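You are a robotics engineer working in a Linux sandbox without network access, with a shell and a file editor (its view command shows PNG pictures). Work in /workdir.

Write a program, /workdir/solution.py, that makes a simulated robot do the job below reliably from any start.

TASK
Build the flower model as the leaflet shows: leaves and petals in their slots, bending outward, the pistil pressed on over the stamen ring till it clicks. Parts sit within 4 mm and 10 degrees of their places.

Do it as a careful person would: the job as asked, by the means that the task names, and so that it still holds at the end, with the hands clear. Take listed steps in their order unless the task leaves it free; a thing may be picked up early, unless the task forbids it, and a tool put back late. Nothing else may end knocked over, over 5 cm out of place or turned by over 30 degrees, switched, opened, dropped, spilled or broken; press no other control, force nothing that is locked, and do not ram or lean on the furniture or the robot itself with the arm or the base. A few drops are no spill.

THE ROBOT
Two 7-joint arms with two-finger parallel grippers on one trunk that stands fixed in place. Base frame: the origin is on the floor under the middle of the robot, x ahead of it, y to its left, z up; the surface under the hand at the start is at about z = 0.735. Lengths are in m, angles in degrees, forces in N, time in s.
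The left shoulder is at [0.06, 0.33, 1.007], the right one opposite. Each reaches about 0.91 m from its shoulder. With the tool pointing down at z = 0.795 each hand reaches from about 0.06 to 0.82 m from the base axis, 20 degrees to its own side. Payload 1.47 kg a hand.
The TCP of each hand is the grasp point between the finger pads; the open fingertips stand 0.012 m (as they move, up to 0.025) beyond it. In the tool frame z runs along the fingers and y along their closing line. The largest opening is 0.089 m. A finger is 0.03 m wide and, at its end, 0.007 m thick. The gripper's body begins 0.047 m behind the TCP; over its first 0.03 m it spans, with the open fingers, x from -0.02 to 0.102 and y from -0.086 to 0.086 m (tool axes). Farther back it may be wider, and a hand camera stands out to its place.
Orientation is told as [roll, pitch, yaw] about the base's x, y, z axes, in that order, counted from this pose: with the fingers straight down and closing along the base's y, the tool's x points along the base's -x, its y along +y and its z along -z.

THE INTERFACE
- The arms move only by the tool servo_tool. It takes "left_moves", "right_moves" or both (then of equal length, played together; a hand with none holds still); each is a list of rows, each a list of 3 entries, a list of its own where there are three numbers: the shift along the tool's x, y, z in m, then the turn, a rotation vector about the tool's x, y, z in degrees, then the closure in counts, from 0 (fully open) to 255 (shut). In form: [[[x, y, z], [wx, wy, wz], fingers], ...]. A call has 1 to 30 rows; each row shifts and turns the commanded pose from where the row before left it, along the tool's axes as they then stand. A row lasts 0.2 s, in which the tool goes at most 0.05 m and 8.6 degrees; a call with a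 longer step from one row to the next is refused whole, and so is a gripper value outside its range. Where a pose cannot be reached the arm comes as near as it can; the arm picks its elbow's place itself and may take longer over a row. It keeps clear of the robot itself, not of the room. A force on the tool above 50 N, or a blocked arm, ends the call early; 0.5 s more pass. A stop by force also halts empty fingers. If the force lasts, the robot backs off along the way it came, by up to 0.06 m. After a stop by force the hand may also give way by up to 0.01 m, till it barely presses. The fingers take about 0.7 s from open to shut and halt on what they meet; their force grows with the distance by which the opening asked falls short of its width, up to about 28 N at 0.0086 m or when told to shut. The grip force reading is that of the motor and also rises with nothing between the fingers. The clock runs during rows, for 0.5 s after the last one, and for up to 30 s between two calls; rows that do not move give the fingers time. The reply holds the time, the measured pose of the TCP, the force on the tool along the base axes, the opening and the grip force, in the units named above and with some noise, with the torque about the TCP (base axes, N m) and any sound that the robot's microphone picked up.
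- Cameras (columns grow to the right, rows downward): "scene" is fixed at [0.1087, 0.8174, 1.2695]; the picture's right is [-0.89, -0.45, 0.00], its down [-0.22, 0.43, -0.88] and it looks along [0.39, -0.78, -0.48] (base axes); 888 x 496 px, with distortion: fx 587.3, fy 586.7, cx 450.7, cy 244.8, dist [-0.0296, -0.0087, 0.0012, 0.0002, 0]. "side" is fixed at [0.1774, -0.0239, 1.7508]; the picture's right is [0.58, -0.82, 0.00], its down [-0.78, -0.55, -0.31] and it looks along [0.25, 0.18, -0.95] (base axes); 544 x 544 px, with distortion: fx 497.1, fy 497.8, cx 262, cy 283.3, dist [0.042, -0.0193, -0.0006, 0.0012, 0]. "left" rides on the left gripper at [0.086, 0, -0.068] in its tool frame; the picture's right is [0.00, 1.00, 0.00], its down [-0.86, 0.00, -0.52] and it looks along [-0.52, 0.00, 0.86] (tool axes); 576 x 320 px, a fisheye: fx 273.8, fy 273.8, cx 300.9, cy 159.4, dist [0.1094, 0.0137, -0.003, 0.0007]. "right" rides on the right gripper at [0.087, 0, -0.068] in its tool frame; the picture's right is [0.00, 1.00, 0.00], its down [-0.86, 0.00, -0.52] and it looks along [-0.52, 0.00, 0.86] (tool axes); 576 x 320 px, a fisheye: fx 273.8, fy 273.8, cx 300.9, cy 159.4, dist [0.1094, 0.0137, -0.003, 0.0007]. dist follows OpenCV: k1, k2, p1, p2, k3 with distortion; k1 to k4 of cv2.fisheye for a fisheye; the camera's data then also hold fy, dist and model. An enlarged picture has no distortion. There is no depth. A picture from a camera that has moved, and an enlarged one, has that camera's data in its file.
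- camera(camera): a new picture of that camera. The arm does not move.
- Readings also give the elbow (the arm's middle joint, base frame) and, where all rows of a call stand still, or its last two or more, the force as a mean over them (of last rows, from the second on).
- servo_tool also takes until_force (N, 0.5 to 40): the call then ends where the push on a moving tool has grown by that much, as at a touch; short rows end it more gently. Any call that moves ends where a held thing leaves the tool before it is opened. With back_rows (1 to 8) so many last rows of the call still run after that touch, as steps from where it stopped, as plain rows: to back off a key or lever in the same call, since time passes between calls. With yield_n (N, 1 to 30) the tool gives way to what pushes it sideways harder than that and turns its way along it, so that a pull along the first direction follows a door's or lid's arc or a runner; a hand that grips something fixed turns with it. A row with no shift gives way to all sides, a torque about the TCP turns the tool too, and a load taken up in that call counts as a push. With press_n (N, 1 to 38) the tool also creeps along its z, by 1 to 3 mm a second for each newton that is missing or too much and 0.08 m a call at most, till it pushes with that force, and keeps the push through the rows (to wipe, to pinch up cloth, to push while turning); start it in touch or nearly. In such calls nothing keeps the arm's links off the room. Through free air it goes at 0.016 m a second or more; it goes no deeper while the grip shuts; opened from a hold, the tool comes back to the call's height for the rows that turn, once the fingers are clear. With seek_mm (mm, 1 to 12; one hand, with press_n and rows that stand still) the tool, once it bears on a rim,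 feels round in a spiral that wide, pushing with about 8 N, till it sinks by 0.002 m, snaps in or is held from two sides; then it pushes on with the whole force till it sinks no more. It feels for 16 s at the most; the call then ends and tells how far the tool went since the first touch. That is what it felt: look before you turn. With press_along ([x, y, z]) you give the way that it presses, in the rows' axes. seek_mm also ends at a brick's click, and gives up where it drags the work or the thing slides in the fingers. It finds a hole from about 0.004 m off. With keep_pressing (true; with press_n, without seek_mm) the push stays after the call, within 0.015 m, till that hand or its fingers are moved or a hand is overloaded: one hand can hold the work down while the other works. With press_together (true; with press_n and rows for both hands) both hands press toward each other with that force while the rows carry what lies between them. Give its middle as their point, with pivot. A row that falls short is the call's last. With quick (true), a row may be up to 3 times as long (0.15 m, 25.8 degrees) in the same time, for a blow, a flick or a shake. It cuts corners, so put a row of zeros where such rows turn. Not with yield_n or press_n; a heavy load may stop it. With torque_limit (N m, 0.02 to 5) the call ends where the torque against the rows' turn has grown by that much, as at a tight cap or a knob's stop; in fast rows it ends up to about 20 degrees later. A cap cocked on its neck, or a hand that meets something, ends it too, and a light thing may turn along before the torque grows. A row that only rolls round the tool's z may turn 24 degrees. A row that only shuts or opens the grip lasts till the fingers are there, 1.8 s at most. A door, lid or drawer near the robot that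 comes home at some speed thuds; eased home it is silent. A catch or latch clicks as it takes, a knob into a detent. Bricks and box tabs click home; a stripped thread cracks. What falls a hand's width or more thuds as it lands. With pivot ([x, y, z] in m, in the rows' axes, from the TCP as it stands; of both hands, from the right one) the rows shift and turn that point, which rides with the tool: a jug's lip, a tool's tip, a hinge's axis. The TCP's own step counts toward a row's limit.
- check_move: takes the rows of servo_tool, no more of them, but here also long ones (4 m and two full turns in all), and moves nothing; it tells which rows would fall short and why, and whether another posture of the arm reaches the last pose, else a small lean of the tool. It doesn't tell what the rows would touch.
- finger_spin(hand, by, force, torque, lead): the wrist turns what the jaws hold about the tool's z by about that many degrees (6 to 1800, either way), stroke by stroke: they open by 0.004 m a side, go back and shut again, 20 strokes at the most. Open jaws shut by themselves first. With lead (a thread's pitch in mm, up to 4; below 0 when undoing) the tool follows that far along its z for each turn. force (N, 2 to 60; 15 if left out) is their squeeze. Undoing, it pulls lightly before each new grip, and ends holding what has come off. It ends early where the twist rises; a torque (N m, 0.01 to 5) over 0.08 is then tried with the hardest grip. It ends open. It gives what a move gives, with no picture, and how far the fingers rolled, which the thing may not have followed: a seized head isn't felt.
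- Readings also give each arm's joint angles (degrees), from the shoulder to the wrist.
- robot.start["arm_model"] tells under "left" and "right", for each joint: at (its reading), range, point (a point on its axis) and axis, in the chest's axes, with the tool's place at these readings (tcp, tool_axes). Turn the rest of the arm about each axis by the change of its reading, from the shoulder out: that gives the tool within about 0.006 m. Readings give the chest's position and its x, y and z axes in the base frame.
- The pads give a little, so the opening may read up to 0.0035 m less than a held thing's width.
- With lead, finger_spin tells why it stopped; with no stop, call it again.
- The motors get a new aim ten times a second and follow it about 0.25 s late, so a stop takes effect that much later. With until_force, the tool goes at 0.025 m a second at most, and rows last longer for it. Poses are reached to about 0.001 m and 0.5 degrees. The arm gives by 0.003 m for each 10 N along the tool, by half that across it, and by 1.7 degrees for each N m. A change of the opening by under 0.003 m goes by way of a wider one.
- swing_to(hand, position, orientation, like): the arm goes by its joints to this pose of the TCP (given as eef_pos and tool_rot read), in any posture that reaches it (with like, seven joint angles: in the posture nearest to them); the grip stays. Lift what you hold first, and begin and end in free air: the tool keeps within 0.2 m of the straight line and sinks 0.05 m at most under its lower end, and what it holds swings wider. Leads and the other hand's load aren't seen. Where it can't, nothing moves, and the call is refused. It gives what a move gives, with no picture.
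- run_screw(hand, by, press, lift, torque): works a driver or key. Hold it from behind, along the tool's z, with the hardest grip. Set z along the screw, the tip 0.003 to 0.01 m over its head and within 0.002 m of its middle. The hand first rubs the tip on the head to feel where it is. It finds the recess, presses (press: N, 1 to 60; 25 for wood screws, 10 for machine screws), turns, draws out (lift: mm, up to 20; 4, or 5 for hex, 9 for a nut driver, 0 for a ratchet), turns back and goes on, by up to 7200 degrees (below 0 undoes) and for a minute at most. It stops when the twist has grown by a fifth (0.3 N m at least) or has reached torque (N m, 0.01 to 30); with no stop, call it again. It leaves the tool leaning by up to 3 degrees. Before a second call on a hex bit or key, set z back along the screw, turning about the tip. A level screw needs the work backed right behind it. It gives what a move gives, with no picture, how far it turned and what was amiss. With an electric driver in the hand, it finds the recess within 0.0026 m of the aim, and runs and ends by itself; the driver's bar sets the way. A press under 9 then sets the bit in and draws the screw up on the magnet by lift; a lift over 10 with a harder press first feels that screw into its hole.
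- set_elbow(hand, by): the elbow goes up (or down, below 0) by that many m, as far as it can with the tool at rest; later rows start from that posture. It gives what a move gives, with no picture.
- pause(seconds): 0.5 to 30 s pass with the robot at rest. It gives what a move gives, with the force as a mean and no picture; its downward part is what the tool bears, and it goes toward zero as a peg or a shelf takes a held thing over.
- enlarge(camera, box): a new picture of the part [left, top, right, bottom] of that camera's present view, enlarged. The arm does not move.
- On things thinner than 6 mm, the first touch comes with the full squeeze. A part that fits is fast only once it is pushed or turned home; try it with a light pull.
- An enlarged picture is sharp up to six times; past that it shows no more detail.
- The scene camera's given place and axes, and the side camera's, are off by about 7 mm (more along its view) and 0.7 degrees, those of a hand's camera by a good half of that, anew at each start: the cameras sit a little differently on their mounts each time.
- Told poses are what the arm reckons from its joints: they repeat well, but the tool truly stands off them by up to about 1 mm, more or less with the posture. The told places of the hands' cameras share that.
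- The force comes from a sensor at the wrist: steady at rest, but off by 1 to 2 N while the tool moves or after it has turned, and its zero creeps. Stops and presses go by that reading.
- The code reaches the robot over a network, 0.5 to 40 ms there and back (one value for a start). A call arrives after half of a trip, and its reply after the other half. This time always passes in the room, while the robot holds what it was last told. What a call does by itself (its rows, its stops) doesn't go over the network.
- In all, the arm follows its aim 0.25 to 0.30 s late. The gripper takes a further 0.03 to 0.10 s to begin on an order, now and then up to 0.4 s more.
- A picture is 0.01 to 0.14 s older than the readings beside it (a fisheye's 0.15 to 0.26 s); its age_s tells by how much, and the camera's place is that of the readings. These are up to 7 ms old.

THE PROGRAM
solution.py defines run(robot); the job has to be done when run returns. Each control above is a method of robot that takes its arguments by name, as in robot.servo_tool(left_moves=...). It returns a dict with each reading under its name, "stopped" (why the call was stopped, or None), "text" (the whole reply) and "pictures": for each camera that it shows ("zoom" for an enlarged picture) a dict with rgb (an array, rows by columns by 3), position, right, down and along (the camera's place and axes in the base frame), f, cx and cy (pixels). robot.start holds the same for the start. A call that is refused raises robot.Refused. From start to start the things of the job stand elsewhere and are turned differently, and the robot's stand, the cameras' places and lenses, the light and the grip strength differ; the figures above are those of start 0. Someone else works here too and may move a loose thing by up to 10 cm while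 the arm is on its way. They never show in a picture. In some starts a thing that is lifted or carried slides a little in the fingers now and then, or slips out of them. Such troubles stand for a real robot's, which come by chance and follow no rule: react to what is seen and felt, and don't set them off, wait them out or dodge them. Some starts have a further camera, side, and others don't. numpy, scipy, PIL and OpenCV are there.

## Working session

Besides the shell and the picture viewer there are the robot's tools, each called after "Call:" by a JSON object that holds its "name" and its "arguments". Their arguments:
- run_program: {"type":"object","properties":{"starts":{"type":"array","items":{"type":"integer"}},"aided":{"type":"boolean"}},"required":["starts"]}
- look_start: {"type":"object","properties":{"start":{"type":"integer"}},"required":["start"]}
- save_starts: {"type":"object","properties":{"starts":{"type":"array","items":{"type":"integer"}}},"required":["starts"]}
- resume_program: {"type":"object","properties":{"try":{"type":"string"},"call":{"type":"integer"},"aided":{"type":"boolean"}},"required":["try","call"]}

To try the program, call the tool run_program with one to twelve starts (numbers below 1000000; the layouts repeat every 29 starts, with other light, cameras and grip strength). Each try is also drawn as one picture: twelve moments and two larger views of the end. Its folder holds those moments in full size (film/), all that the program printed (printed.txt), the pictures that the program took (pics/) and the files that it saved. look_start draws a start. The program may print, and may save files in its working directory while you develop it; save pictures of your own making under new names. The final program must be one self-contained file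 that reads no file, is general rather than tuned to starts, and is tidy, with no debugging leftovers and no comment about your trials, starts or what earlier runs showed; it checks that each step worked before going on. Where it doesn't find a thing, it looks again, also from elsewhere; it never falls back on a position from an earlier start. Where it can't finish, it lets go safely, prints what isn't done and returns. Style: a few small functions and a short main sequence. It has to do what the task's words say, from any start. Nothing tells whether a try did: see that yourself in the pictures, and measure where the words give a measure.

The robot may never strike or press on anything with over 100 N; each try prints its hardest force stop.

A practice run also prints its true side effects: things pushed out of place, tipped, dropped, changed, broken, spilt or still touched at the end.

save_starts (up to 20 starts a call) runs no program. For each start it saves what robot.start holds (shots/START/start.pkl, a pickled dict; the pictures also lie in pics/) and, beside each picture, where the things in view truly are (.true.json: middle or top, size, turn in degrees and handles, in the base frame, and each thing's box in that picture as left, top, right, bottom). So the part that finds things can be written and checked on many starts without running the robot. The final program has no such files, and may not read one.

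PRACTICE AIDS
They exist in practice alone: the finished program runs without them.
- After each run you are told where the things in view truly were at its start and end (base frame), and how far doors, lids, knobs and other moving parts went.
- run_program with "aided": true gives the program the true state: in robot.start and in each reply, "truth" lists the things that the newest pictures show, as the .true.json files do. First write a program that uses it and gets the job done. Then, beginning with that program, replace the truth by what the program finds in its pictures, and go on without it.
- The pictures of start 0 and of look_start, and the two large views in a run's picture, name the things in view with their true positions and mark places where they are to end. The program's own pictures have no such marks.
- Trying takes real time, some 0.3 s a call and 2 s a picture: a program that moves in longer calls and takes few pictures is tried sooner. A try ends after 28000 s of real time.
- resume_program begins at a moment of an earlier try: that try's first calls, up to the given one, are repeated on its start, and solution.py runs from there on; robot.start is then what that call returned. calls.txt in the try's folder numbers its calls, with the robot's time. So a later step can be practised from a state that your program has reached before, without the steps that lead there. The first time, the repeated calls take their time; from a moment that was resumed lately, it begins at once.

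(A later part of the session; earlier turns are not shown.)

Call:
{"name": "run_program", "arguments": {"starts": [261,262,263,264,265,266,267,268,269,270,271,272]}}

```text
start 261: the program ran to its end; ended at 1943 s after 987 calls; force stops 0; side effects: none; picture: runs/012_start261/film.png
truly, at the start (base frame, m): flower stand middle [0.572, 0.096, 0.802], turned -83.0 degrees; green leaf middle [0.456, 0.226, 0.74], turned 153.0 degrees; green leaf middle [0.445, 0.41, 0.74], turned 172.0 degrees; stamen ring middle [0.698, 0.34, 0.764], turned 150.0 degrees; pink petal middle [0.436, -0.225, 0.737], turned -120.0 degrees; pink petal middle [0.674, -0.015, 0.737], turned 87.0 degrees; pink petal middle [0.402, 0.097, 0.737], turned -19.0 degrees; pink petal middle [0.571, -0.24, 0.745], turned 163.0 degrees; pink petal middle [0.744, 0.022, 0.737], turned 136.0 degrees; pistil middle [0.662, 0.198, 0.768], turned 10.0 degrees; petal board middle [0.596, -0.161, 0.745], turned -90.0 degrees; leaf board middle [0.666, 0.308, 0.747], turned -91.0 degrees
truly, at the end (base frame, m): flower stand middle [0.515, 0.012, 0.802], turned 1.0 degrees; green leaf middle [0.444, 0.011, 0.793], turned -179.0 degrees; green leaf middle [0.587, 0.013, 0.793], turned 1.0 degrees; stamen ring middle [0.515, 0.012, 0.874], turned -179.0 degrees; pink petal middle [0.466, 0.027, 0.88], turned 163.0 degrees; pink petal middle [0.564, 0.03, 0.88], turned 19.0 degrees; pink petal middle [0.546, -0.029, 0.88], turned -53.0 degrees; pink petal middle [0.514, 0.064, 0.88], turned 91.0 degrees; pink petal middle [0.485, -0.03, 0.88], turned -125.0 degrees; pistil middle [0.515, 0.012, 0.892], turned 109.0 degrees; folded blue t-shirt middle [0.576, -0.467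, 0.766], turned -89.0 degrees; folded green t-shirt middle [0.578, -0.463, 0.745], turned -91.0 degrees; leaf board middle [0.666, 0.308, 0.747], turned -91.0 degrees
Setback: the leaf or stand is not where it should be
Setback: the leaf or stand is not where it should be
Setback: the leaf or stand is not where it should be
Setback: the arm finds no way to a pose
Setback: the leaf does not go in
Setback: the petal does not go in
Setback: the petal does not go in
Setback: the arm finds no way to a pose
The flower is built.

start 262: the program ran to its end; ended at 1926 s after 1014 calls; force stops 0; side effects: none; picture: runs/012_start262/film.png
truly, at the start (base frame, m): flower stand middle [0.47, -0.086, 0.802], turned 112.0 degrees; green leaf middle [0.697, 0.156, 0.744], turned 138.0 degrees; green leaf middle [0.469, 0.079, 0.744], turned -83.0 degrees; stamen ring middle [0.633, 0.242, 0.764], turned 81.0 degrees; pink petal middle [0.815, -0.313, 0.737], turned -43.0 degrees; pink petal middle [0.677, -0.163, 0.737], turned 76.0 degrees; pink petal middle [0.467, -0.332, 0.741], turned 76.0 degrees; pink petal middle [0.608, -0.243, 0.741], turned 141.0 degrees; pink petal middle [0.655, 0.019, 0.737], turned -166.0 degrees; pistil middle [0.591, -0.165, 0.768], turned -137.0 degrees; petal board middle [0.577, -0.322, 0.745], turned -86.0 degrees; folded blue t-shirt middle [0.575, -0.617, 0.766], turned -89.0 degrees; folded green t-shirt middle [0.578, -0.613, 0.745], turned -91.0 degrees; leaf board middle [0.595, 0.18, 0.747], turned -90.0 degrees
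truly, at the end (base frame, m): flower stand middle [0.494, -0.048, 0.802], turned -179.0 degrees; green leaf middle [0.422, -0.048, 0.793], turned -179.0 degrees; green leaf middle [0.566, -0.047, 0.793], turned 1.0 degrees; stamen ring middle [0.494, -0.048, 0.874], turned -90.0 degrees; pink petal middle [0.445, -0.064, 0.88], turned -161.0 degrees; pink petal middle [0.524, -0.006, 0.88], turned 55.0 degrees; pink petal middle [0.543, -0.063, 0.88], turned -17.0 degrees; pink petal middle [0.494, -0.099, 0.88], turned -89.0 degrees; pink petal middle [0.465, -0.005, 0.88], turned 127.0 degrees; pistil middle [0.494, -0.048, 0.892], turned -161.0 degrees; petal board middle [0.582, -0.32, 0.745], turned -86.0 degrees; folded blue t-shirt middle [0.575, -0.617, 0.766], turned -89.0 degrees; folded green t-shirt middle [0.578, -0.613, 0.745], turned -91.0 degrees
Setback: the arm finds no way to a pose
Setback: the arm finds no way to a pose
Setback: the petal does not go in
Setback: the petal does not go in
Setback: the petal does not go in
The flower is built.

start 263: the program ran to its end; ended at 1065 s after 563 calls; force stops 0; side effects: flower leaf on the floor; picture: runs/012_start263/film.png
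truly, at the start (base frame, m): flower stand middle [0.64, -0.074, 0.802], turned 10.0 degrees; green leaf middle [0.753, -0.02, 0.74], turned 148.0 degrees; green leaf middle [0.635, 0.122, 0.742], turned -77.0 degrees; stamen ring middle [0.622, 0.187, 0.764], turned -108.0 degrees; pink petal middle [0.493, -0.119, 0.737], turned 105.0 degrees; pink petal middle [0.682, -0.38, 0.745], turned 58.0 degrees; pink petal middle [0.575, -0.314, 0.745], turned -108.0 degrees; pink petal middle [0.788, -0.112, 0.737], turned 65.0 degrees; pink petal middle [0.552, -0.213, 0.738], turned 6.0 degrees; pistil middle [0.754, 0.094, 0.768], turned 65.0 degrees; petal board middle [0.62, -0.317, 0.745], turned -112.0 degrees; leaf board middle [0.645, 0.18, 0.747], turned -90.0 degrees
truly, at the end (base frame, m): flower stand middle [0.475, 0.032, 0.802], turned -3.0 degrees; green leaf middle [0.547, 0.028, 0.793], turned -3.0 degrees; green leaf middle [0.336, -0.222, 0.005], turned -132.0 degrees; stamen ring middle [0.622, 0.187, 0.764], turned -108.0 degrees; pink petal middle [0.493, -0.119, 0.737], turned 105.0 degrees; pink petal middle [0.682, -0.38, 0.745], turned 58.0 degrees; pink petal middle [0.575, -0.314, 0.745], turned -108.0 degrees; pink petal middle [0.788, -0.112, 0.737], turned 65.0 degrees; pink petal middle [0.552, -0.213, 0.738], turned 6.0 degrees; pistil middle [0.754, 0.094, 0.768], turned 65.0 degrees; petal board middle [0.62, -0.317, 0.745], turned -112.0 degrees
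Setback: stopped in row 13 (left hand): the held thing left the tool
Setback: the leaf or stand is not where it should be
Setback: the leaf does not go in
Setback: the leaf or stand is not where it should be
Setback: the leaf sits badly in the fingers
Setback: no leaf is in sight
Setback: no leaf is in sight
Setback: no leaf is in sight
Setback: no leaf is in sight
Setback: no leaf is in sight
Setback: no leaf is in sight
Not done: leaf of step 2, stamen ring of step 3, pistil of step 4, petal of step 5, petal of step 5, petal of step 5, petal of step 6, petal of step 6

start 264: the program ran to its end; ended at 804 s after 429 calls; force stops 0; side effects: none; picture: runs/012_start264/film.png
truly, at the start (base frame, m): flower stand middle [0.621, -0.025, 0.802], turned 154.0 degrees; green leaf middle [0.821, -0.103, 0.74], turned -46.0 degrees; green leaf middle [0.49, 0.291, 0.74], turned -35.0 degrees; stamen ring middle [0.565, 0.152, 0.756], turned -121.0 degrees; pink petal middle [0.539, -0.172, 0.737], turned 117.0 degrees; pink petal middle [0.776, -0.348, 0.745], turned -118.0 degrees; pink petal middle [0.818, 0.031, 0.737], turned 152.0 degrees; pink petal middle [0.62, -0.308, 0.745], turned 18.0 degrees; pink petal middle [0.681, -0.184, 0.737], turned -19.0 degrees; pistil middle [0.728, 0.244, 0.776], turned 103.0 degrees; leaf board middle [0.695, 0.18, 0.747], turned -90.0 degrees; petal board middle [0.686, -0.331, 0.745], turned -99.0 degrees
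truly, at the end (base frame, m): flower stand middle [0.473, -0.007, 0.802], turned -180.0 degrees; green leaf middle [0.37, -0.169, 0.74], turned 11.0 degrees; green leaf middle [0.544, -0.007, 0.793], turned 0.0 degrees; stamen ring middle [0.565, 0.152, 0.756], turned -121.0 degrees; pink petal middle [0.539, -0.172, 0.737], turned 117.0 degrees; pink petal middle [0.776, -0.348, 0.745], turned -118.0 degrees; pink petal middle [0.818, 0.031, 0.737], turned 152.0 degrees; pink petal middle [0.62, -0.308, 0.745], turned 18.0 degrees; pink petal middle [0.681, -0.184, 0.737], turned -19.0 degrees; pistil middle [0.728, 0.244, 0.776], turned 103.0 degrees
Setback: the leaf or stand is not where it should be
Setback: the arm finds no way to a pose
Setback: the arm finds no way to a pose
Setback: no leaf is in sight
Setback: no leaf is in sight
Setback: the leaf or stand is not where it should be
Setback: the leaf does not go in
Setback: no leaf is in sight
Not done: leaf of step 2, stamen ring of step 3, pistil of step 4, petal of step 5, petal of step 5, petal of step 5, petal of step 6, petal of step 6

start 265: the program ran to its end; ended at 2812 s after 1398 calls; force stops 0; side effects: none; picture: runs/012_start265/film.png
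truly, at the start (base frame, m): flower stand middle [0.696, -0.061, 0.802], turned 88.0 degrees; green leaf middle [0.742, -0.212, 0.74], turned 107.0 degrees; green leaf middle [0.682, 0.087, 0.745], turned 76.0 degrees; stamen ring middle [0.491, 0.068, 0.756], turned 132.0 degrees; pink petal middle [0.836, -0.375, 0.737], turned -83.0 degrees; pink petal middle [0.461, -0.102, 0.737], turned -134.0 degrees; pink petal middle [0.645, -0.237, 0.741], turned -144.0 degrees; pink petal middle [0.661, -0.466, 0.737], turned -163.0 degrees; pink petal middle [0.573, -0.174, 0.737], turned 68.0 degrees; pistil middle [0.536, -0.006, 0.768], turned -59.0 degrees; leaf board middle [0.634, 0.147, 0.747], turned -73.0 degrees; petal board middle [0.645, -0.352, 0.745], turned -89.0 degrees
truly, at the end (base frame, m): flower stand middle [0.449, 0.057, 0.802], turned 2.0 degrees; green leaf middle [0.52, 0.059, 0.794], turned 2.0 degrees; green leaf middle [0.377, 0.055, 0.793], turned -178.0 degrees; stamen ring middle [0.449, 0.057, 0.874], turned -178.0 degrees; pink petal middle [0.572, -0.152, 0.737], turned 72.0 degrees; pink petal middle [0.446, 0.109, 0.88], turned 92.0 degrees; pink petal middle [0.42, 0.014, 0.88], turned -124.0 degrees; pink petal middle [0.497, 0.075, 0.88], turned 20.0 degrees; pink petal middle [0.399, 0.072, 0.88], turned 164.0 degrees; pistil middle [0.449, 0.057, 0.892], turned -169.0 degrees; petal board middle [0.645, -0.352, 0.745], turned -89.0 degrees; leaf board middle [0.632, 0.151, 0.747], turned -72.0 degrees
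truly, parts that move: door lever turns from 0 (shut) to 40 (open) degrees: -0 at the start, -0 to -0 on the way, -0 at the end
Setback: the arm finds no way to a pose
Setback: the leaf or stand is not where it should be
Setback: the leaf or stand is not where it should be
Setback: the leaf sits badly in the fingers
Setback: the arm finds no way to a pose
Setback: the petal or stand is not where it should be
Setback: the petal does not go in
Setback: the petal does not go in
Not done: petal of step 6

start 266: the program ran to its end; ended at 1905 s after 928 calls; force stops 0; side effects: none; picture: runs/012_start266/film.png
truly, at the start (base frame, m): flower stand middle [0.681, 0.038, 0.802], turned 174.0 degrees; green leaf middle [0.55, -0.068, 0.74], turned -44.0 degrees; green leaf middle [0.716, 0.288, 0.741], turned 1.0 degrees; stamen ring middle [0.795, 0.187, 0.756], turned -68.0 degrees; pink petal middle [0.519, 0.138, 0.737], turned 137.0 degrees; pink petal middle [0.522, -0.274, 0.737], turned 102.0 degrees; pink petal middle [0.542, -0.153, 0.741], turned 139.0 degrees; pink petal middle [0.672, -0.299, 0.741], turned -94.0 degrees; pink petal middle [0.795, -0.075, 0.737], turned 163.0 degrees; pistil middle [0.648, 0.37, 0.768], turned 7.0 degrees; petal board middle [0.645, -0.2, 0.745], turned -90.0 degrees
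truly, at the end (base frame, m): flower stand middle [0.474, -0.009, 0.802], turned 180.0 degrees; green leaf middle [0.545, -0.01, 0.793], turned 0.0 degrees; green leaf middle [0.402, -0.008, 0.793], turned 180.0 degrees; stamen ring middle [0.474, -0.009, 0.874], turned 179.0 degrees; pink petal middle [0.505, 0.032, 0.88], turned 54.0 degrees; pink petal middle [0.475, -0.06, 0.88], turned -91.0 degrees; pink petal middle [0.523, -0.024, 0.88], turned -19.0 degrees; pink petal middle [0.444, 0.033, 0.88], turned 126.0 degrees; pink petal middle [0.425, -0.025, 0.88], turned -163.0 degrees; pistil middle [0.474, -0.009, 0.892], turned 119.0 degrees; folded blue t-shirt middle [0.626, -0.517, 0.766], turned -89.0 degrees; folded green t-shirt middle [0.629, -0.513, 0.745], turned -91.0 degrees; leaf board middle [0.637, 0.283, 0.747], turned -90.0 degrees
Setback: the petal or stand is not where it should be
Setback: the arm finds no way to a pose
Setback: stopped in row 13 (right hand): the held thing left the tool
Setback: the arm finds no way to a pose
Setback: stopped in row 9 (left hand): the held thing left the tool
Setback: stopped in row 9 (right hand): the held thing left the tool
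The flower is built.

start 267: the program ran to its end; ended at 2686 s after 1341 calls; force stops 0; side effects: none; picture: runs/012_start267/film.png
truly, at the start (base frame, m): flower stand middle [0.671, 0.027, 0.802], turned -90.0 degrees; green leaf middle [0.495, 0.083, 0.74], turned -109.0 degrees; green leaf middle [0.575, 0.241, 0.74], turned 86.0 degrees; stamen ring middle [0.678, 0.372, 0.764], turned -52.0 degrees; pink petal middle [0.38, 0.166, 0.737], turned 62.0 degrees; pink petal middle [0.506, -0.223, 0.741], turned -133.0 degrees; pink petal middle [0.62, 0.139, 0.737], turned -51.0 degrees; pink petal middle [0.661, -0.225, 0.741], turned 121.0 degrees; pink petal middle [0.547, -0.113, 0.745], turned 23.0 degrees; pistil middle [0.509, 0.015, 0.768], turned -22.0 degrees; petal board middle [0.595, -0.15, 0.745], turned -90.0 degrees; leaf board middle [0.604, 0.342, 0.747], turned -99.0 degrees
truly, at the end (base frame, m): flower stand middle [0.408, -0.03, 0.802], turned -176.0 degrees; green leaf middle [0.479, -0.026, 0.793], turned 4.0 degrees; green leaf middle [0.336, -0.035, 0.793], turned -176.0 degrees; stamen ring middle [0.407, -0.03, 0.874], turned 4.0 degrees; pink petal middle [0.411, -0.081, 0.88], turned -86.0 degrees; pink petal middle [0.434, 0.014, 0.88], turned 58.0 degrees; pink petal middle [0.359, -0.047, 0.88], turned -158.0 degrees; pink petal middle [0.41, 0.246, 0.737], turned -33.0 degrees; pink petal middle [0.457, -0.043, 0.88], turned -14.0 degrees; pistil middle [0.408, -0.03, 0.892], turned -42.0 degrees; leaf board middle [0.604, 0.342, 0.747], turned -99.0 degrees; folded blue t-shirt middle [0.576, -0.467, 0.766], turned -89.0 degrees; folded green t-shirt middle [0.578, -0.463, 0.745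], turned -91.0 degrees
Setback: the arm finds no way to a pose
Setback: the arm finds no way to a pose
Setback: the leaf does not go in
Setback: stopped in row 10 (right hand): the held thing left the tool
Setback: stopped (right hand): the held thing left the tool
Setback: the fingers missed the leaf
Setback: the leaf or stand is not where it should be
Setback: the fingers met something beside the petal
Setback: stopped in row 10 (left hand): the held thing left the tool
Not done: petal of step 6

start 268: the program ran to its end; ended at 912 s after 439 calls; force stops 0; side effects: none; picture: runs/012_start268/film.png
truly, at the start (base frame, m): flower stand middle [0.542, 0.096, 0.802], turned -112.0 degrees; green leaf middle [0.689, 0.194, 0.74], turned 60.0 degrees; green leaf middle [0.561, 0.484, 0.74], turned 51.0 degrees; stamen ring middle [0.569, 0.358, 0.764], turned 104.0 degrees; pink petal middle [0.506, -0.092, 0.746], turned 104.0 degrees; pink petal middle [0.514, -0.185, 0.746], turned 124.0 degrees; pink petal middle [0.502, -0.012, 0.737], turned 56.0 degrees; pink petal middle [0.613, -0.045, 0.737], turned -19.0 degrees; pink petal middle [0.692, -0.083, 0.739], turned -99.0 degrees; pistil middle [0.478, 0.217, 0.768], turned -138.0 degrees; leaf board middle [0.59, 0.328, 0.747], turned -90.0 degrees; petal board middle [0.588, -0.163, 0.745], turned -91.0 degrees; folded blue t-shirt middle [0.576, -0.467, 0.766], turned -89.0 degrees
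truly, at the end (base frame, m): flower stand middle [0.451, 0.036, 0.802], turned 180.0 degrees; green leaf middle [0.383, 0.289, 0.74], turned 95.0 degrees; green leaf middle [0.561, 0.484, 0.74], turned 51.0 degrees; stamen ring middle [0.569, 0.358, 0.764], turned 104.0 degrees; pink petal middle [0.506, -0.092, 0.746], turned 104.0 degrees; pink petal middle [0.514, -0.185, 0.746], turned 124.0 degrees; pink petal middle [0.39, -0.154, 0.737], turned 121.0 degrees; pink petal middle [0.613, -0.045, 0.737], turned -19.0 degrees; pink petal middle [0.692, -0.083, 0.739], turned -99.0 degrees; pistil middle [0.478, 0.217, 0.768], turned -138.0 degrees; leaf board middle [0.59, 0.328, 0.747], turned -90.0 degrees; folded blue t-shirt middle [0.576, -0.467, 0.766], turned -89.0 degrees; folded green t-shirt middle [0.578, -0.463, 0.745], turned -91.0 degrees
Setback: the leaf or stand is not where it should be
Setback: the leaf or stand is not where it should be
Setback: the leaf or stand is not where it should be
Setback: the leaf or stand is not where it should be
Setback: the leaf does not go in
Setback: the leaf or stand is not where it should be
Not done: leaf of step 2, leaf of step 2, stamen ring of step 3, pistil of step 4, petal of step 5, petal of step 5, petal of step 5, petal of step 6, petal of step 6

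start 269: the program ran to its end; ended at 1259 s after 675 calls; force stops 0; side effects: none; picture: runs/012_start269/film.png
truly, at the start (base frame, m): flower stand middle [0.444, 0.005, 0.802], turned 90.0 degrees; green leaf middle [0.463, -0.12, 0.74], turned 119.0 degrees; green leaf middle [0.701, 0.247, 0.74], turned -108.0 degrees; stamen ring middle [0.676, 0.054, 0.756], turned -46.0 degrees; pink petal middle [0.602, 0.04, 0.737], turned -12.0 degrees; pink petal middle [0.62, -0.174, 0.737], turned -160.0 degrees; pink petal middle [0.679, -0.097, 0.737], turned -59.0 degrees; pink petal middle [0.691, -0.393, 0.741], turned -74.0 degrees; pink petal middle [0.752, -0.171, 0.737], turned -153.0 degrees; pistil middle [0.755, -0.032, 0.768], turned -85.0 degrees; leaf board middle [0.6, 0.185, 0.747], turned -86.0 degrees; petal board middle [0.609, -0.322, 0.745], turned -89.0 degrees
truly, at the end (base frame, m): flower stand middle [0.433, 0.035, 0.802], turned 0.0 degrees; green leaf middle [0.505, 0.036, 0.793], turned 0.0 degrees; green leaf middle [0.362, 0.035, 0.793], turned -180.0 degrees; stamen ring middle [0.433, 0.035, 0.874], turned -45.0 degrees; pink petal middle [0.402, -0.006, 0.88], turned -126.0 degrees; pink petal middle [0.384, 0.051, 0.88], turned 162.0 degrees; pink petal middle [0.482, 0.053, 0.88], turned 18.0 degrees; pink petal middle [0.464, -0.006, 0.88], turned -54.0 degrees; pink petal middle [0.433, 0.087, 0.88], turned 90.0 degrees; pistil middle [0.433, 0.035, 0.892], turned 77.0 degrees; petal board middle [0.609, -0.322, 0.745], turned -89.0 degrees; folded blue t-shirt middle [0.576, -0.617, 0.766], turned -89.0 degrees
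Setback: the arm finds no way to a pose
Setback: the leaf or stand is not where it should be
Setback: no leaf is in sight
Setback: stopped (left hand): the held thing left the tool
The flower is built.

start 270: the program ran to its end; ended at 1066 s after 521 calls; force stops 0; side effects: none; picture: runs/012_start270/film.png
truly, at the start (base frame, m): flower stand middle [0.667, 0.113, 0.802], turned 64.0 degrees; green leaf middle [0.529, 0.256, 0.74], turned -53.0 degrees; green leaf middle [0.696, 0.245, 0.74], turned -176.0 degrees; stamen ring middle [0.624, 0.382, 0.764], turned -100.0 degrees; pink petal middle [0.856, -0.019, 0.737], turned 37.0 degrees; pink petal middle [0.543, -0.161, 0.745], turned 170.0 degrees; pink petal middle [0.507, 0.097, 0.737], turned -138.0 degrees; pink petal middle [0.393, 0.005, 0.737], turned 138.0 degrees; pink petal middle [0.635, -0.184, 0.741], turned 147.0 degrees; pistil middle [0.602, 0.237, 0.768], turned 10.0 degrees; leaf board middle [0.588, 0.407, 0.747], turned -81.0 degrees; petal board middle [0.587, -0.098, 0.745], turned -86.0 degrees; folded blue t-shirt middle [0.576, -0.417, 0.766], turned -89.0 degrees; flower leaflet middle [0.89, 0.224, 0.868], turned -90.0 degrees; folded green t-shirt middle [0.578, -0.413, 0.745], turned -91.0 degrees
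truly, at the end (base frame, m): flower stand middle [0.514, 0.077, 0.802], turned 1.0 degrees; green leaf middle [0.585, 0.078, 0.793], turned 1.0 degrees; green leaf middle [0.385, 0.333, 0.74], turned 73.0 degrees; stamen ring middle [0.643, 0.376, 0.764], turned -81.0 degrees; pink petal middle [0.856, -0.019, 0.737], turned 37.0 degrees; pink petal middle [0.543, -0.161, 0.745], turned 170.0 degrees; pink petal middle [0.41, 0.225, 0.737], turned 0.0 degrees; pink petal middle [0.393, 0.005, 0.737], turned 138.0 degrees; pink petal middle [0.635, -0.184, 0.741], turned 147.0 degrees; pistil middle [0.602, 0.237, 0.768], turned 10.0 degrees; leaf board middle [0.588, 0.407, 0.747], turned -81.0 degrees; folded blue t-shirt middle [0.576, -0.417, 0.766], turned -89.0 degrees; folded green t-shirt middle [0.578, -0.413, 0.745], turned -91.0 degrees
Setback: the fingers met something beside the leaf
Setback: the leaf or stand is not where it should be
Setback: the leaf or stand is not where it should be
Setback: the leaf or stand is not where it should be
Setback: the leaf does not go in
Setback: the leaf or stand is not where it should be
Setback: the leaf sits badly in the fingers
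Not done: leaf of step 2, stamen ring of step 3, pistil of step 4, petal of step 5, petal of step 5, petal of step 5, petal of step 6, petal of step 6

start 271: the program ran to its end; ended at 1282 s after 625 calls; force stops 0; side effects: none; picture: runs/012_start271/film.png
truly, at the start (base frame, m): flower stand middle [0.627, -0.066, 0.802], turned -25.0 degrees; green leaf middle [0.795, 0.063, 0.74], turned -2.0 degrees; green leaf middle [0.575, 0.233, 0.745], turned 178.0 degrees; stamen ring middle [0.779, 0.139, 0.756], turned 50.0 degrees; pink petal middle [0.679, -0.199, 0.737], turned 49.0 degrees; pink petal middle [0.757, -0.159, 0.737], turned 123.0 degrees; pink petal middle [0.693, -0.31, 0.745], turned 117.0 degrees; pink petal middle [0.555, -0.321, 0.741], turned 14.0 degrees; pink petal middle [0.743, -0.484, 0.737], turned -98.0 degrees; pistil middle [0.537, -0.212, 0.768], turned -147.0 degrees; leaf board middle [0.633, 0.132, 0.747], turned -94.0 degrees
truly, at the end (base frame, m): flower stand middle [0.47, -0.007, 0.802], turned -4.0 degrees; green leaf middle [0.399, -0.003, 0.793], turned 176.0 degrees; green leaf middle [0.542, -0.013, 0.794], turned -4.0 degrees; stamen ring middle [0.47, -0.007, 0.874], turned -4.0 degrees; pink petal middle [0.438, -0.047, 0.88], turned -130.0 degrees; pink petal middle [0.422, 0.012, 0.88], turned 158.0 degrees; pink petal middle [0.497, -0.051, 0.88], turned -58.0 degrees; pink petal middle [0.52, 0.006, 0.88], turned 14.0 degrees; pink petal middle [0.471, 0.045, 0.88], turned 86.0 degrees; pistil middle [0.47, -0.007, 0.892], turned -143.0 degrees; petal board middle [0.643, -0.352, 0.745], turned -90.0 degrees
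Setback: stopped in row 10 (left hand): the held thing left the tool
Setback: the arm finds no way to a pose
The flower is built.

start 272: the program ran to its end; ended at 1067 s after 585 calls; force stops 0; side effects: none; picture: runs/012_start272/film.png
truly, at the start (base frame, m): flower stand middle [0.626, -0.079, 0.802], turned -91.0 degrees; green leaf middle [0.623, 0.036, 0.74], turned -160.0 degrees; green leaf middle [0.751, 0.213, 0.74], turned -31.0 degrees; stamen ring middle [0.448, 0.199, 0.756], turned 36.0 degrees; pink petal middle [0.63, -0.377, 0.743], turned 7.0 degrees; pink petal middle [0.594, -0.459, 0.737], turned -69.0 degrees; pink petal middle [0.697, -0.349, 0.741], turned -23.0 degrees; pink petal middle [0.617, -0.157, 0.749], turned 86.0 degrees; pink petal middle [0.514, -0.159, 0.737], turned 21.0 degrees; pistil middle [0.563, 0.035, 0.768], turned -19.0 degrees; leaf board middle [0.595, 0.18, 0.747], turned -90.0 degrees; petal board middle [0.595, -0.3, 0.745], turned -90.0 degrees
truly, at the end (base frame, m): flower stand middle [0.424, -0.01, 0.802], turned -174.0 degrees; green leaf middle [0.495, -0.004, 0.793], turned 6.0 degrees; green leaf middle [0.352, 0.158, 0.74], turned -80.0 degrees; stamen ring middle [0.448, 0.199, 0.756], turned 36.0 degrees; pink petal middle [0.63, -0.377, 0.743], turned 7.0 degrees; pink petal middle [0.594, -0.459, 0.737], turned -69.0 degrees; pink petal middle [0.697, -0.349, 0.741], turned -23.0 degrees; pink petal middle [0.601, -0.171, 0.737], turned 127.0 degrees; pink petal middle [0.514, -0.159, 0.737], turned 21.0 degrees; pistil middle [0.563, 0.035, 0.768], turned -19.0 degrees; petal board middle [0.595, -0.3, 0.745], turned -90.0 degrees; folded blue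 t-shirt middle [0.576, -0.617, 0.766], turned -89.0 degrees
Setback: stopped in row 27 (right hand): the force on the tool changed by as much as was asked
Setback: the leaf or stand is not where it should be
Setback: the leaf does not go in
Setback: the leaf or stand is not where it should be
Setback: the leaf or stand is not where it should be
Setback: the leaf does not go in
Setback: no leaf is in sight
Not done: leaf of step 2, stamen ring of step 3, pistil of step 4, petal of step 5, petal of step 5, petal of step 5, petal of step 6, petal of step 6
```

```bash
cd /workdir && grep -v "cost\|^\[[0-9 .]*\] follow\|stand \[" runs/012_start268/notes.txt | cut -c1-260 | head -120
```

```text
[17 16.6] survey [('petal', [507, -92, 745]), ('petal', [614, -46, 738]), ('petal', [503, -11, 738]), ('petal', [514, -184, 749]), ('petal', [694, -83, 737]), ('pistil', [479, 217, 769]), ('leaf', [690, 194, 739]), ('leaf', [562, 484, 741]), ('stamen ring', [5
[17 16.6] site [0.452, 0.036, 0.735] ['petal']
[17 16.6] take right petal [0.503, -0.011, 0.738] w=0.051 way=(-75, 180, 0, 10) tilt=10 open=0.065 skew=None direct=False
[22 36.1]    shift [-0.436, 0.757, 0.321] 1.1
[25 43.9]    width 0.051 [-0.5, 0.0, 0.2]
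[25 43.9] lay down [0.381, -0.139, 0.764]
[49 88.0] survey [('petal', [508, -93, 745]), ('petal', [614, -46, 738]), ('petal', [391, -154, 738]), ('petal', [514, -184, 749]), ('petal', [695, -83, 737]), ('pistil', [480, 217, 768]), ('leaf', [691, 195, 739]), ('leaf', [563, 484, 740]), ('stamen ring', [
[49 88.0] site [0.452, 0.036, 0.735] []
[54 102.2]    shift [-0.134, 0.825, -0.437] 0.081
[57 109.9]    width 0.008 [-2.5, 0.0, -0.4]
[79 140.2] survey [('petal', [507, -92, 744]), ('petal', [614, -46, 737]), ('petal', [391, -154, 737]), ('petal', [514, -184, 748]), ('petal', [694, -82, 736]), ('pistil', [479, 218, 768]), ('leaf', [690, 195, 738]), ('leaf', [562, 484, 740]), ('stamen ring', 
[79 140.2] take left leaf [0.69, 0.195, 0.738] w=0.007 way=(105, 0, 0, 10) tilt=4 open=0.035 skew=None direct=False
[84 162.1]    shift [0.1, -2.5, -0.0] 1.3
[87 169.9]    width 0.006 [-0.9, -1.5, 5.4]
[87 169.9] lay down [0.654, 0.106, 0.769]
[92 192.8]    >> stopped in row 14 (left hand): the force on the tool changed by as much as was asked; the commanded pose now lies on the row's line, as far along as t
[111 213.1] survey [('petal', [508, -93, 744]), ('petal', [614, -46, 737]), ('petal', [391, -154, 737]), ('petal', [514, -184, 748]), ('petal', [695, -83, 736]), ('pistil', [480, 218, 768]), ('leaf', [562, 484, 740]), ('leaf', [638, 99, 737]), ('stamen ring', 
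[111 213.1] take left leaf [0.638, 0.099, 0.737] w=0.007 way=(55, 0, -7, 5) tilt=52 open=0.044 skew=None direct=True
[116 235.6]    shift [0.8, -1.2, 0.8] 6.3
[119 243.4]    width 0.007 [0.6, 0.0, 1.6]
[122 249.6] REFUSED swing_to it found no way there; nothing moved
[128 258.4]    seat 1 in hand [-1.3, -0.8, 1.9][-3.5, -3.6, -6.4] gap -0.224
[131 267.5] lay down [0.372, 0.2, 0.778]
[141 305.0] SETBACK the leaf or stand is not where it should be
[157 318.3] survey [('petal', [508, -93, 744]), ('petal', [614, -46, 737]), ('petal', [391, -154, 737]), ('petal', [514, -184, 748]), ('petal', [695, -83, 737]), ('pistil', [479, 217, 768]), ('leaf', [342, 179, 738]), ('leaf', [563, 484, 740]), ('stamen ring',
[157 318.3] take left leaf [0.342, 0.179, 0.738] w=0.007 way=(35, 0, 0, 5) tilt=68 open=0.033 skew=None direct=True
[162 341.4]    shift [4.0, -1.5, 0.7] 3.0
[165 349.2]    width 0.007 [0.5, 0.4, 2.9]
[168 355.4] REFUSED swing_to it found no way there; nothing moved
[174 364.9]    seat 1 in hand [-7.4, -0.6, 0.9][-4.8, -7.0, -3.3] gap 6.3
[177 374.1] lay down [0.392, 0.325, 0.763]
[182 382.6] REFUSED swing_to it found no way there; nothing moved
[183 382.6] REFUSED swing_to it found no way there; nothing moved
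[184 382.6] REFUSED swing_to it found no way there; nothing moved
[185 382.6] REFUSED swing_to it found no way there; nothing moved
[189 405.5]    >> stopped in row 15 (left hand): the force on the tool changed by as much as was asked; the commanded pose now lies on the row's line, as far along as t
[192 414.1] SETBACK the leaf or stand is not where it should be
[208 427.8] survey [('petal', [614, -46, 738]), ('petal', [507, -93, 745]), ('petal', [514, -184, 748]), ('petal', [694, -83, 737]), ('petal', [391, -153, 736]), ('pistil', [480, 217, 769]), ('leaf', [362, 314, 738]), ('leaf', [563, 484, 740]), ('stamen ring',
[208 427.8] take left leaf [0.362, 0.314, 0.738] w=0.007 way=(35, 0, 0, 5) tilt=67 open=0.033 skew=None direct=True
[213 450.9]    shift [4.0, -3.1, 0.6] 2.9
[216 458.7]    width 0.007 [0.6, 0.5, 5.3]
[219 464.9] REFUSED swing_to it found no way there; nothing moved
[225 474.7]    seat 1 in hand [-8.1, -1.1, 1.1][-5.4, -0.6, -7.7] gap 5.8
[228 483.8] lay down [0.434, 0.451, 0.763]
[233 491.9] REFUSED swing_to it found no way there; nothing moved
[234 491.9] REFUSED swing_to it found no way there; nothing moved
[235 491.9] REFUSED swing_to it found no way there; nothing moved
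[236 491.9] REFUSED swing_to it found no way there; nothing moved
[240 514.8]    >> stopped in row 14 (left hand): the force on the tool changed by as much as was asked; the commanded pose now lies on the row's line, as far along as t
[243 523.2] SETBACK the leaf or stand is not where it should be
[259 538.7] survey [('petal', [515, -184, 747]), ('petal', [391, -153, 737]), ('petal', [694, -82, 737]), ('petal', [510, -95, 745]), ('petal', [615, -46, 737]), ('pistil', [479, 218, 768]), ('leaf', [563, 485, 741]), ('leaf', [404, 441, 739])] seated [] state
[259 538.7] take left leaf [0.404, 0.441, 0.739] w=0.007 way=(35, 0, 0, 5) tilt=67 open=0.042 skew=None direct=True
[264 563.3]    shift [-0.1, -1.4, 0.5] 2.5
[267 571.0]    width 0.007 [0.6, 0.3, 5.5]
[270 577.2] REFUSED swing_to it found no way there; nothing moved
[276 587.3]    seat 1 in hand [-8.1, -1.2, 1.1][-5.6, -0.7, -7.6] gap 5.8
[279 596.4] lay down [0.402, 0.314, 0.763]
[284 604.6] REFUSED swing_to it found no way there; nothing moved
[285 604.6] REFUSED swing_to it found no way there; nothing moved
[286 604.6] REFUSED swing_to it found no way there; nothing moved
[290 626.9]    >> stopped in row 13 (left hand): the force on the tool changed by as much as was asked; the commanded pose now lies on the row's line, as far along as t
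[293 635.2] SETBACK the leaf or stand is not where it should be
[309 648.9] survey [('petal', [508, -93, 744]), ('petal', [615, -46, 737]), ('petal', [391, -154, 737]), ('petal', [514, -184, 749]), ('petal', [695, -83, 736]), ('pistil', [479, 218, 768]), ('leaf', [382, 288, 737]), ('leaf', [563, 485, 740]), ('stamen ring',
[309 648.9] take left leaf [0.382, 0.288, 0.737] w=0.007 way=(65, 180, 7, 5) tilt=40 open=0.034 skew=None direct=True
[314 668.1]    shift [4.7, -3.5, 1.4] 6.3
[317 675.9]    width 0.007 [-0.4, 0.2, 1.4]
[324 688.5]    seat 1 in hand [-0.1, -2.4, -1.4][-7.3, -5.1, -4.7] gap 2.1
[327 697.5]    hover [0.2, 0.5, 25.7][0.9, -0.1, 0.8]
[329 703.2]    >> stopped in row 13 (left hand): the force on the tool changed by as much as was asked; the commanded pose now lies on the row's line, as far along as t
[330 705.6]    >> stopped in row 9 (left hand): the force on the tool changed by as much as was asked; the commanded pose now lies on the row's line, as far along as th
[330 705.6]    left to go [0.8, -0.2, 9.5] [-0.7, -0.2, 1.3]
[332 705.6]    sits [2.2, -0.6, 9.5][-0.9, -0.5, -1.1]
[336 709.5]    hover [-0.1, 0.5, 23.7][0.5, -0.3, 0.0]
[338 715.2]    >> stopped in row 14 (left hand): the force on the tool changed by as much as was asked; the commanded pose now lies on the row's line, as far along as t
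[339 717.6]    >> stopped in row 9 (left hand): the force on the tool changed by as much as was asked; the commanded pose now lies on the row's line, as far along as th
[339 717.6]    left to go [-0.0, 0.2, 9.4] [0.3, 0.0, 0.9]
[341 717.6]    sits [1.6, 2.0, 9.3][1.2, -0.9, 0.7]
[345 721.5]    hover [-1.4, 1.1, 24.7][1.1, 0.4, 0.5]
[347 727.4]    >> stopped in row 14 (left hand): the force on the tool changed by as much as was asked; the commanded pose now lies on the row's line, as far along as t
[348 730.0]    >> stopped in row 10 (left hand): the force on the tool changed by as much as was asked; the commanded pose now lies on the row's line, as far along as t
[348 730.0]    left to go [1.0, -0.0, 8.6] [0.2, 0.3, 1.0]
[350 730.0]    sits [3.7, 0.6, 8.2][-0.2, -0.8, -1.4]
[354 733.9]    hover [-1.2, 0.2, 24.0][0.3, 0.5, 0.8]
[356 739.8]    >> stopped in row 16 (left hand): the force on the tool changed by as much as was asked; the commanded pose now lies on the row's line, as far along as t
[357 742.2]    >> stopped in row 9 (left hand): the force on the tool changed by as much as was asked; the commanded pose now lies on the row's line, as far along as th
[357 742.2]    left to go [0.7, 0.1, 8.2] [0.8, -0.7, 0.7]
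[359 742.2]    sits [0.7, -0.7, 8.0][-1.2, -0.5, -1.8]
[363 746.2]    hover [-2.7, 0.2, 25.3][1.4, 1.2, 2.5]
[365 752.2]    >> stopped in row 15 (left hand): the force on the tool changed by as much as was asked; the commanded pose now lies on the row's line, as far along as t
[366 754.6]    >> stopped in row 9 (left hand): the force on the tool changed by as much as was asked; the commanded pose now lies on the row's line, as far along as th
[366 754.6]    left to go [0.2, 0.5, 8.6] [-0.2, 0.1, 0.9]
[368 754.6]    sits [2.0, 1.7, 8.6][-0.9, -0.7, -1.5]
[372 758.5]    hover [-2.6, 0.3, 24.9][1.3, 0.9, 1.9]
[374 764.4]    >> stopped in row 14 (left hand): the force on the tool changed by as much as was asked; the commanded pose now lies on the row's line, as far along as t
[375 766.8]    >> stopped in row 9 (left hand): the force on the tool changed by as much as was asked; the commanded pose now lies on the row's line, as far along as th
[375 766.8]    left to go [0.5, 0.1, 8.7] [-0.2, 0.4, 1.4]
[377 766.8]    sits [2.1, -0.5, 8.5][-0.6, -0.7, -2.2]
[378 769.5] lay down [0.413, 0.43, 0.766]
[388 804.3] SETBACK the leaf does not go in
[404 815.6] survey [('petal', [614, -46, 737]), ('petal', [507, -93, 745]), ('petal', [514, -185, 748]), ('petal', [694, -83, 737]), ('petal', [392, -154, 738]), ('pistil', [479, 218, 768]), ('leaf', [562, 485, 739]), ('leaf', [387, 407, 749]), ('stamen ring',
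[404 815.6] take left leaf [0.387, 0.407, 0.749] w=0.007 way=(45, 0, -7, 5) tilt=61 open=0.036 skew=None direct=True
[409 840.2]    shift [-0.9, 7.2, 0.7] 11.9
[412 847.6]    width 0.007 [0.1, 0.1, 0.0]
[415 853.8] REFUSED swing_to it found no way there; nothing moved
[421 863.7]    seat 1 in hand [-5.5, -1.0, 1.4][-4.5, -10.1, -2.9] gap 4.8
[424 872.8] lay down [0.414, 0.306, 0.775]
[429 880.9] REFUSED swing_to it found no way there; nothing moved
[430 880.9] REFUSED swing_to it found no way there; nothing moved
[431 880.9] REFUSED swing_to it found no way there; nothing moved
[432 880.9] REFUSED swing_to it found no way there; nothing moved
[439 911.7] SETBACK the leaf or stand is not where it should be
[439 911.7] cpu 65.4
```

```bash
cd /workdir && for r in runs/012_*; do echo == $r; grep -B1 "SETBACK.*not where" $r/notes.txt | grep follow | cut -c1-220; done; cat dev/fp.py dev/st.py
```

```text
== runs/012_start261
== runs/012_start262
== runs/012_start263
== runs/012_start264
== runs/012_start265
== runs/012_start266
== runs/012_start267
== runs/012_start268
== runs/012_start269
== runs/012_start270
== runs/012_start271
== runs/012_start272
import sys,pickle,cv2,numpy as np,glob
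def get(run):
    return pickle.load(open(sorted(glob.glob('/workdir/runs/*'+run))[-1]+'/states.pkl','rb'))
if __name__=='__main__':
    ims=[]
    for a in sys.argv[1:]:
        if a[0]!='f': P=get(a)[1]; continue
        im=cv2.imdecode(P[int(a[1:])],1); cv2.putText(im,a,(5,20),0,.7,(0,0,255),2); ims.append(im)
    W=max(2310,max(i.shape[1] for i in ims)) if len(ims)>2 else max(i.shape[1] for i in ims); rows=[[]]
    for im in ims:
        if sum(i.shape[1] for i in rows[-1])+im.shape[1]>W: rows.append([])
        rows[-1].append(im)
    out=[]
    for r in rows:
        h=max(i.shape[0] for i in r); r=np.hstack([np.pad(i,((0,h-i.shape[0]),(0,0),(0,0))) for i in r]); out.append(np.pad(r,((0,0),(0,W-r.shape[1]),(0,0))))
    out=np.vstack(out); k=min(1,1700/W); cv2.imwrite('/tmp/a.png',cv2.resize(out,None,fx=k,fy=k,interpolation=cv2.INTER_AREA))
from load import *
S=lib(); exec(open('/workdir/dev/rec.py').read(),S.__dict__); globals().update({k:v for k,v in S.__dict__.items() if k[0]!='_'})
K={k.name:k for k in(STAND,LEAF,RING,PISTIL,PETAL)}
def rundir(r): return sorted(glob.glob('/workdir/runs/*'+r))[-1]
def bench(run,k):
    run=rundir(run); s,L,idx=load(run); st=pickle.load(open(run+'/states.pkl','rb'))[0][k]
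    b=Bench(Stub(s)); T=[Thing(K[n],p) for n,p in st['things']]; b.stand,b.parts,b.clutter,b.roomy,b.clicked,b.tried=T[0],T[1:],st['clutter'],st['roomy'],st['clicked'],st['tried']
    for h,m in zip(b.hands,st['mounts']): h.mount.pose=m
    b.L=L; b.call=st['call']; return b
def views_at(b,calls):
    V=[]
    for i in calls:
        for l in b.L[:i]:
            if isinstance(l[2],dict): b.hands[0].readings.update(l[2])
        v=View(pic(b.L[i]),b.hands[b.L[i][1]['camera']=='right']); v.p=pic(b.L[i]); V.append(v)
        for h in b.hands: v.hide(h)
    return V
def tr(p):
    u=p.pose[2,:3]; return np.degrees(np.arccos(u[2])).round(),np.degrees(np.arctan2(u[1],-u[0])).round(),round((p.foot-TABLE)*1e3,1)
```

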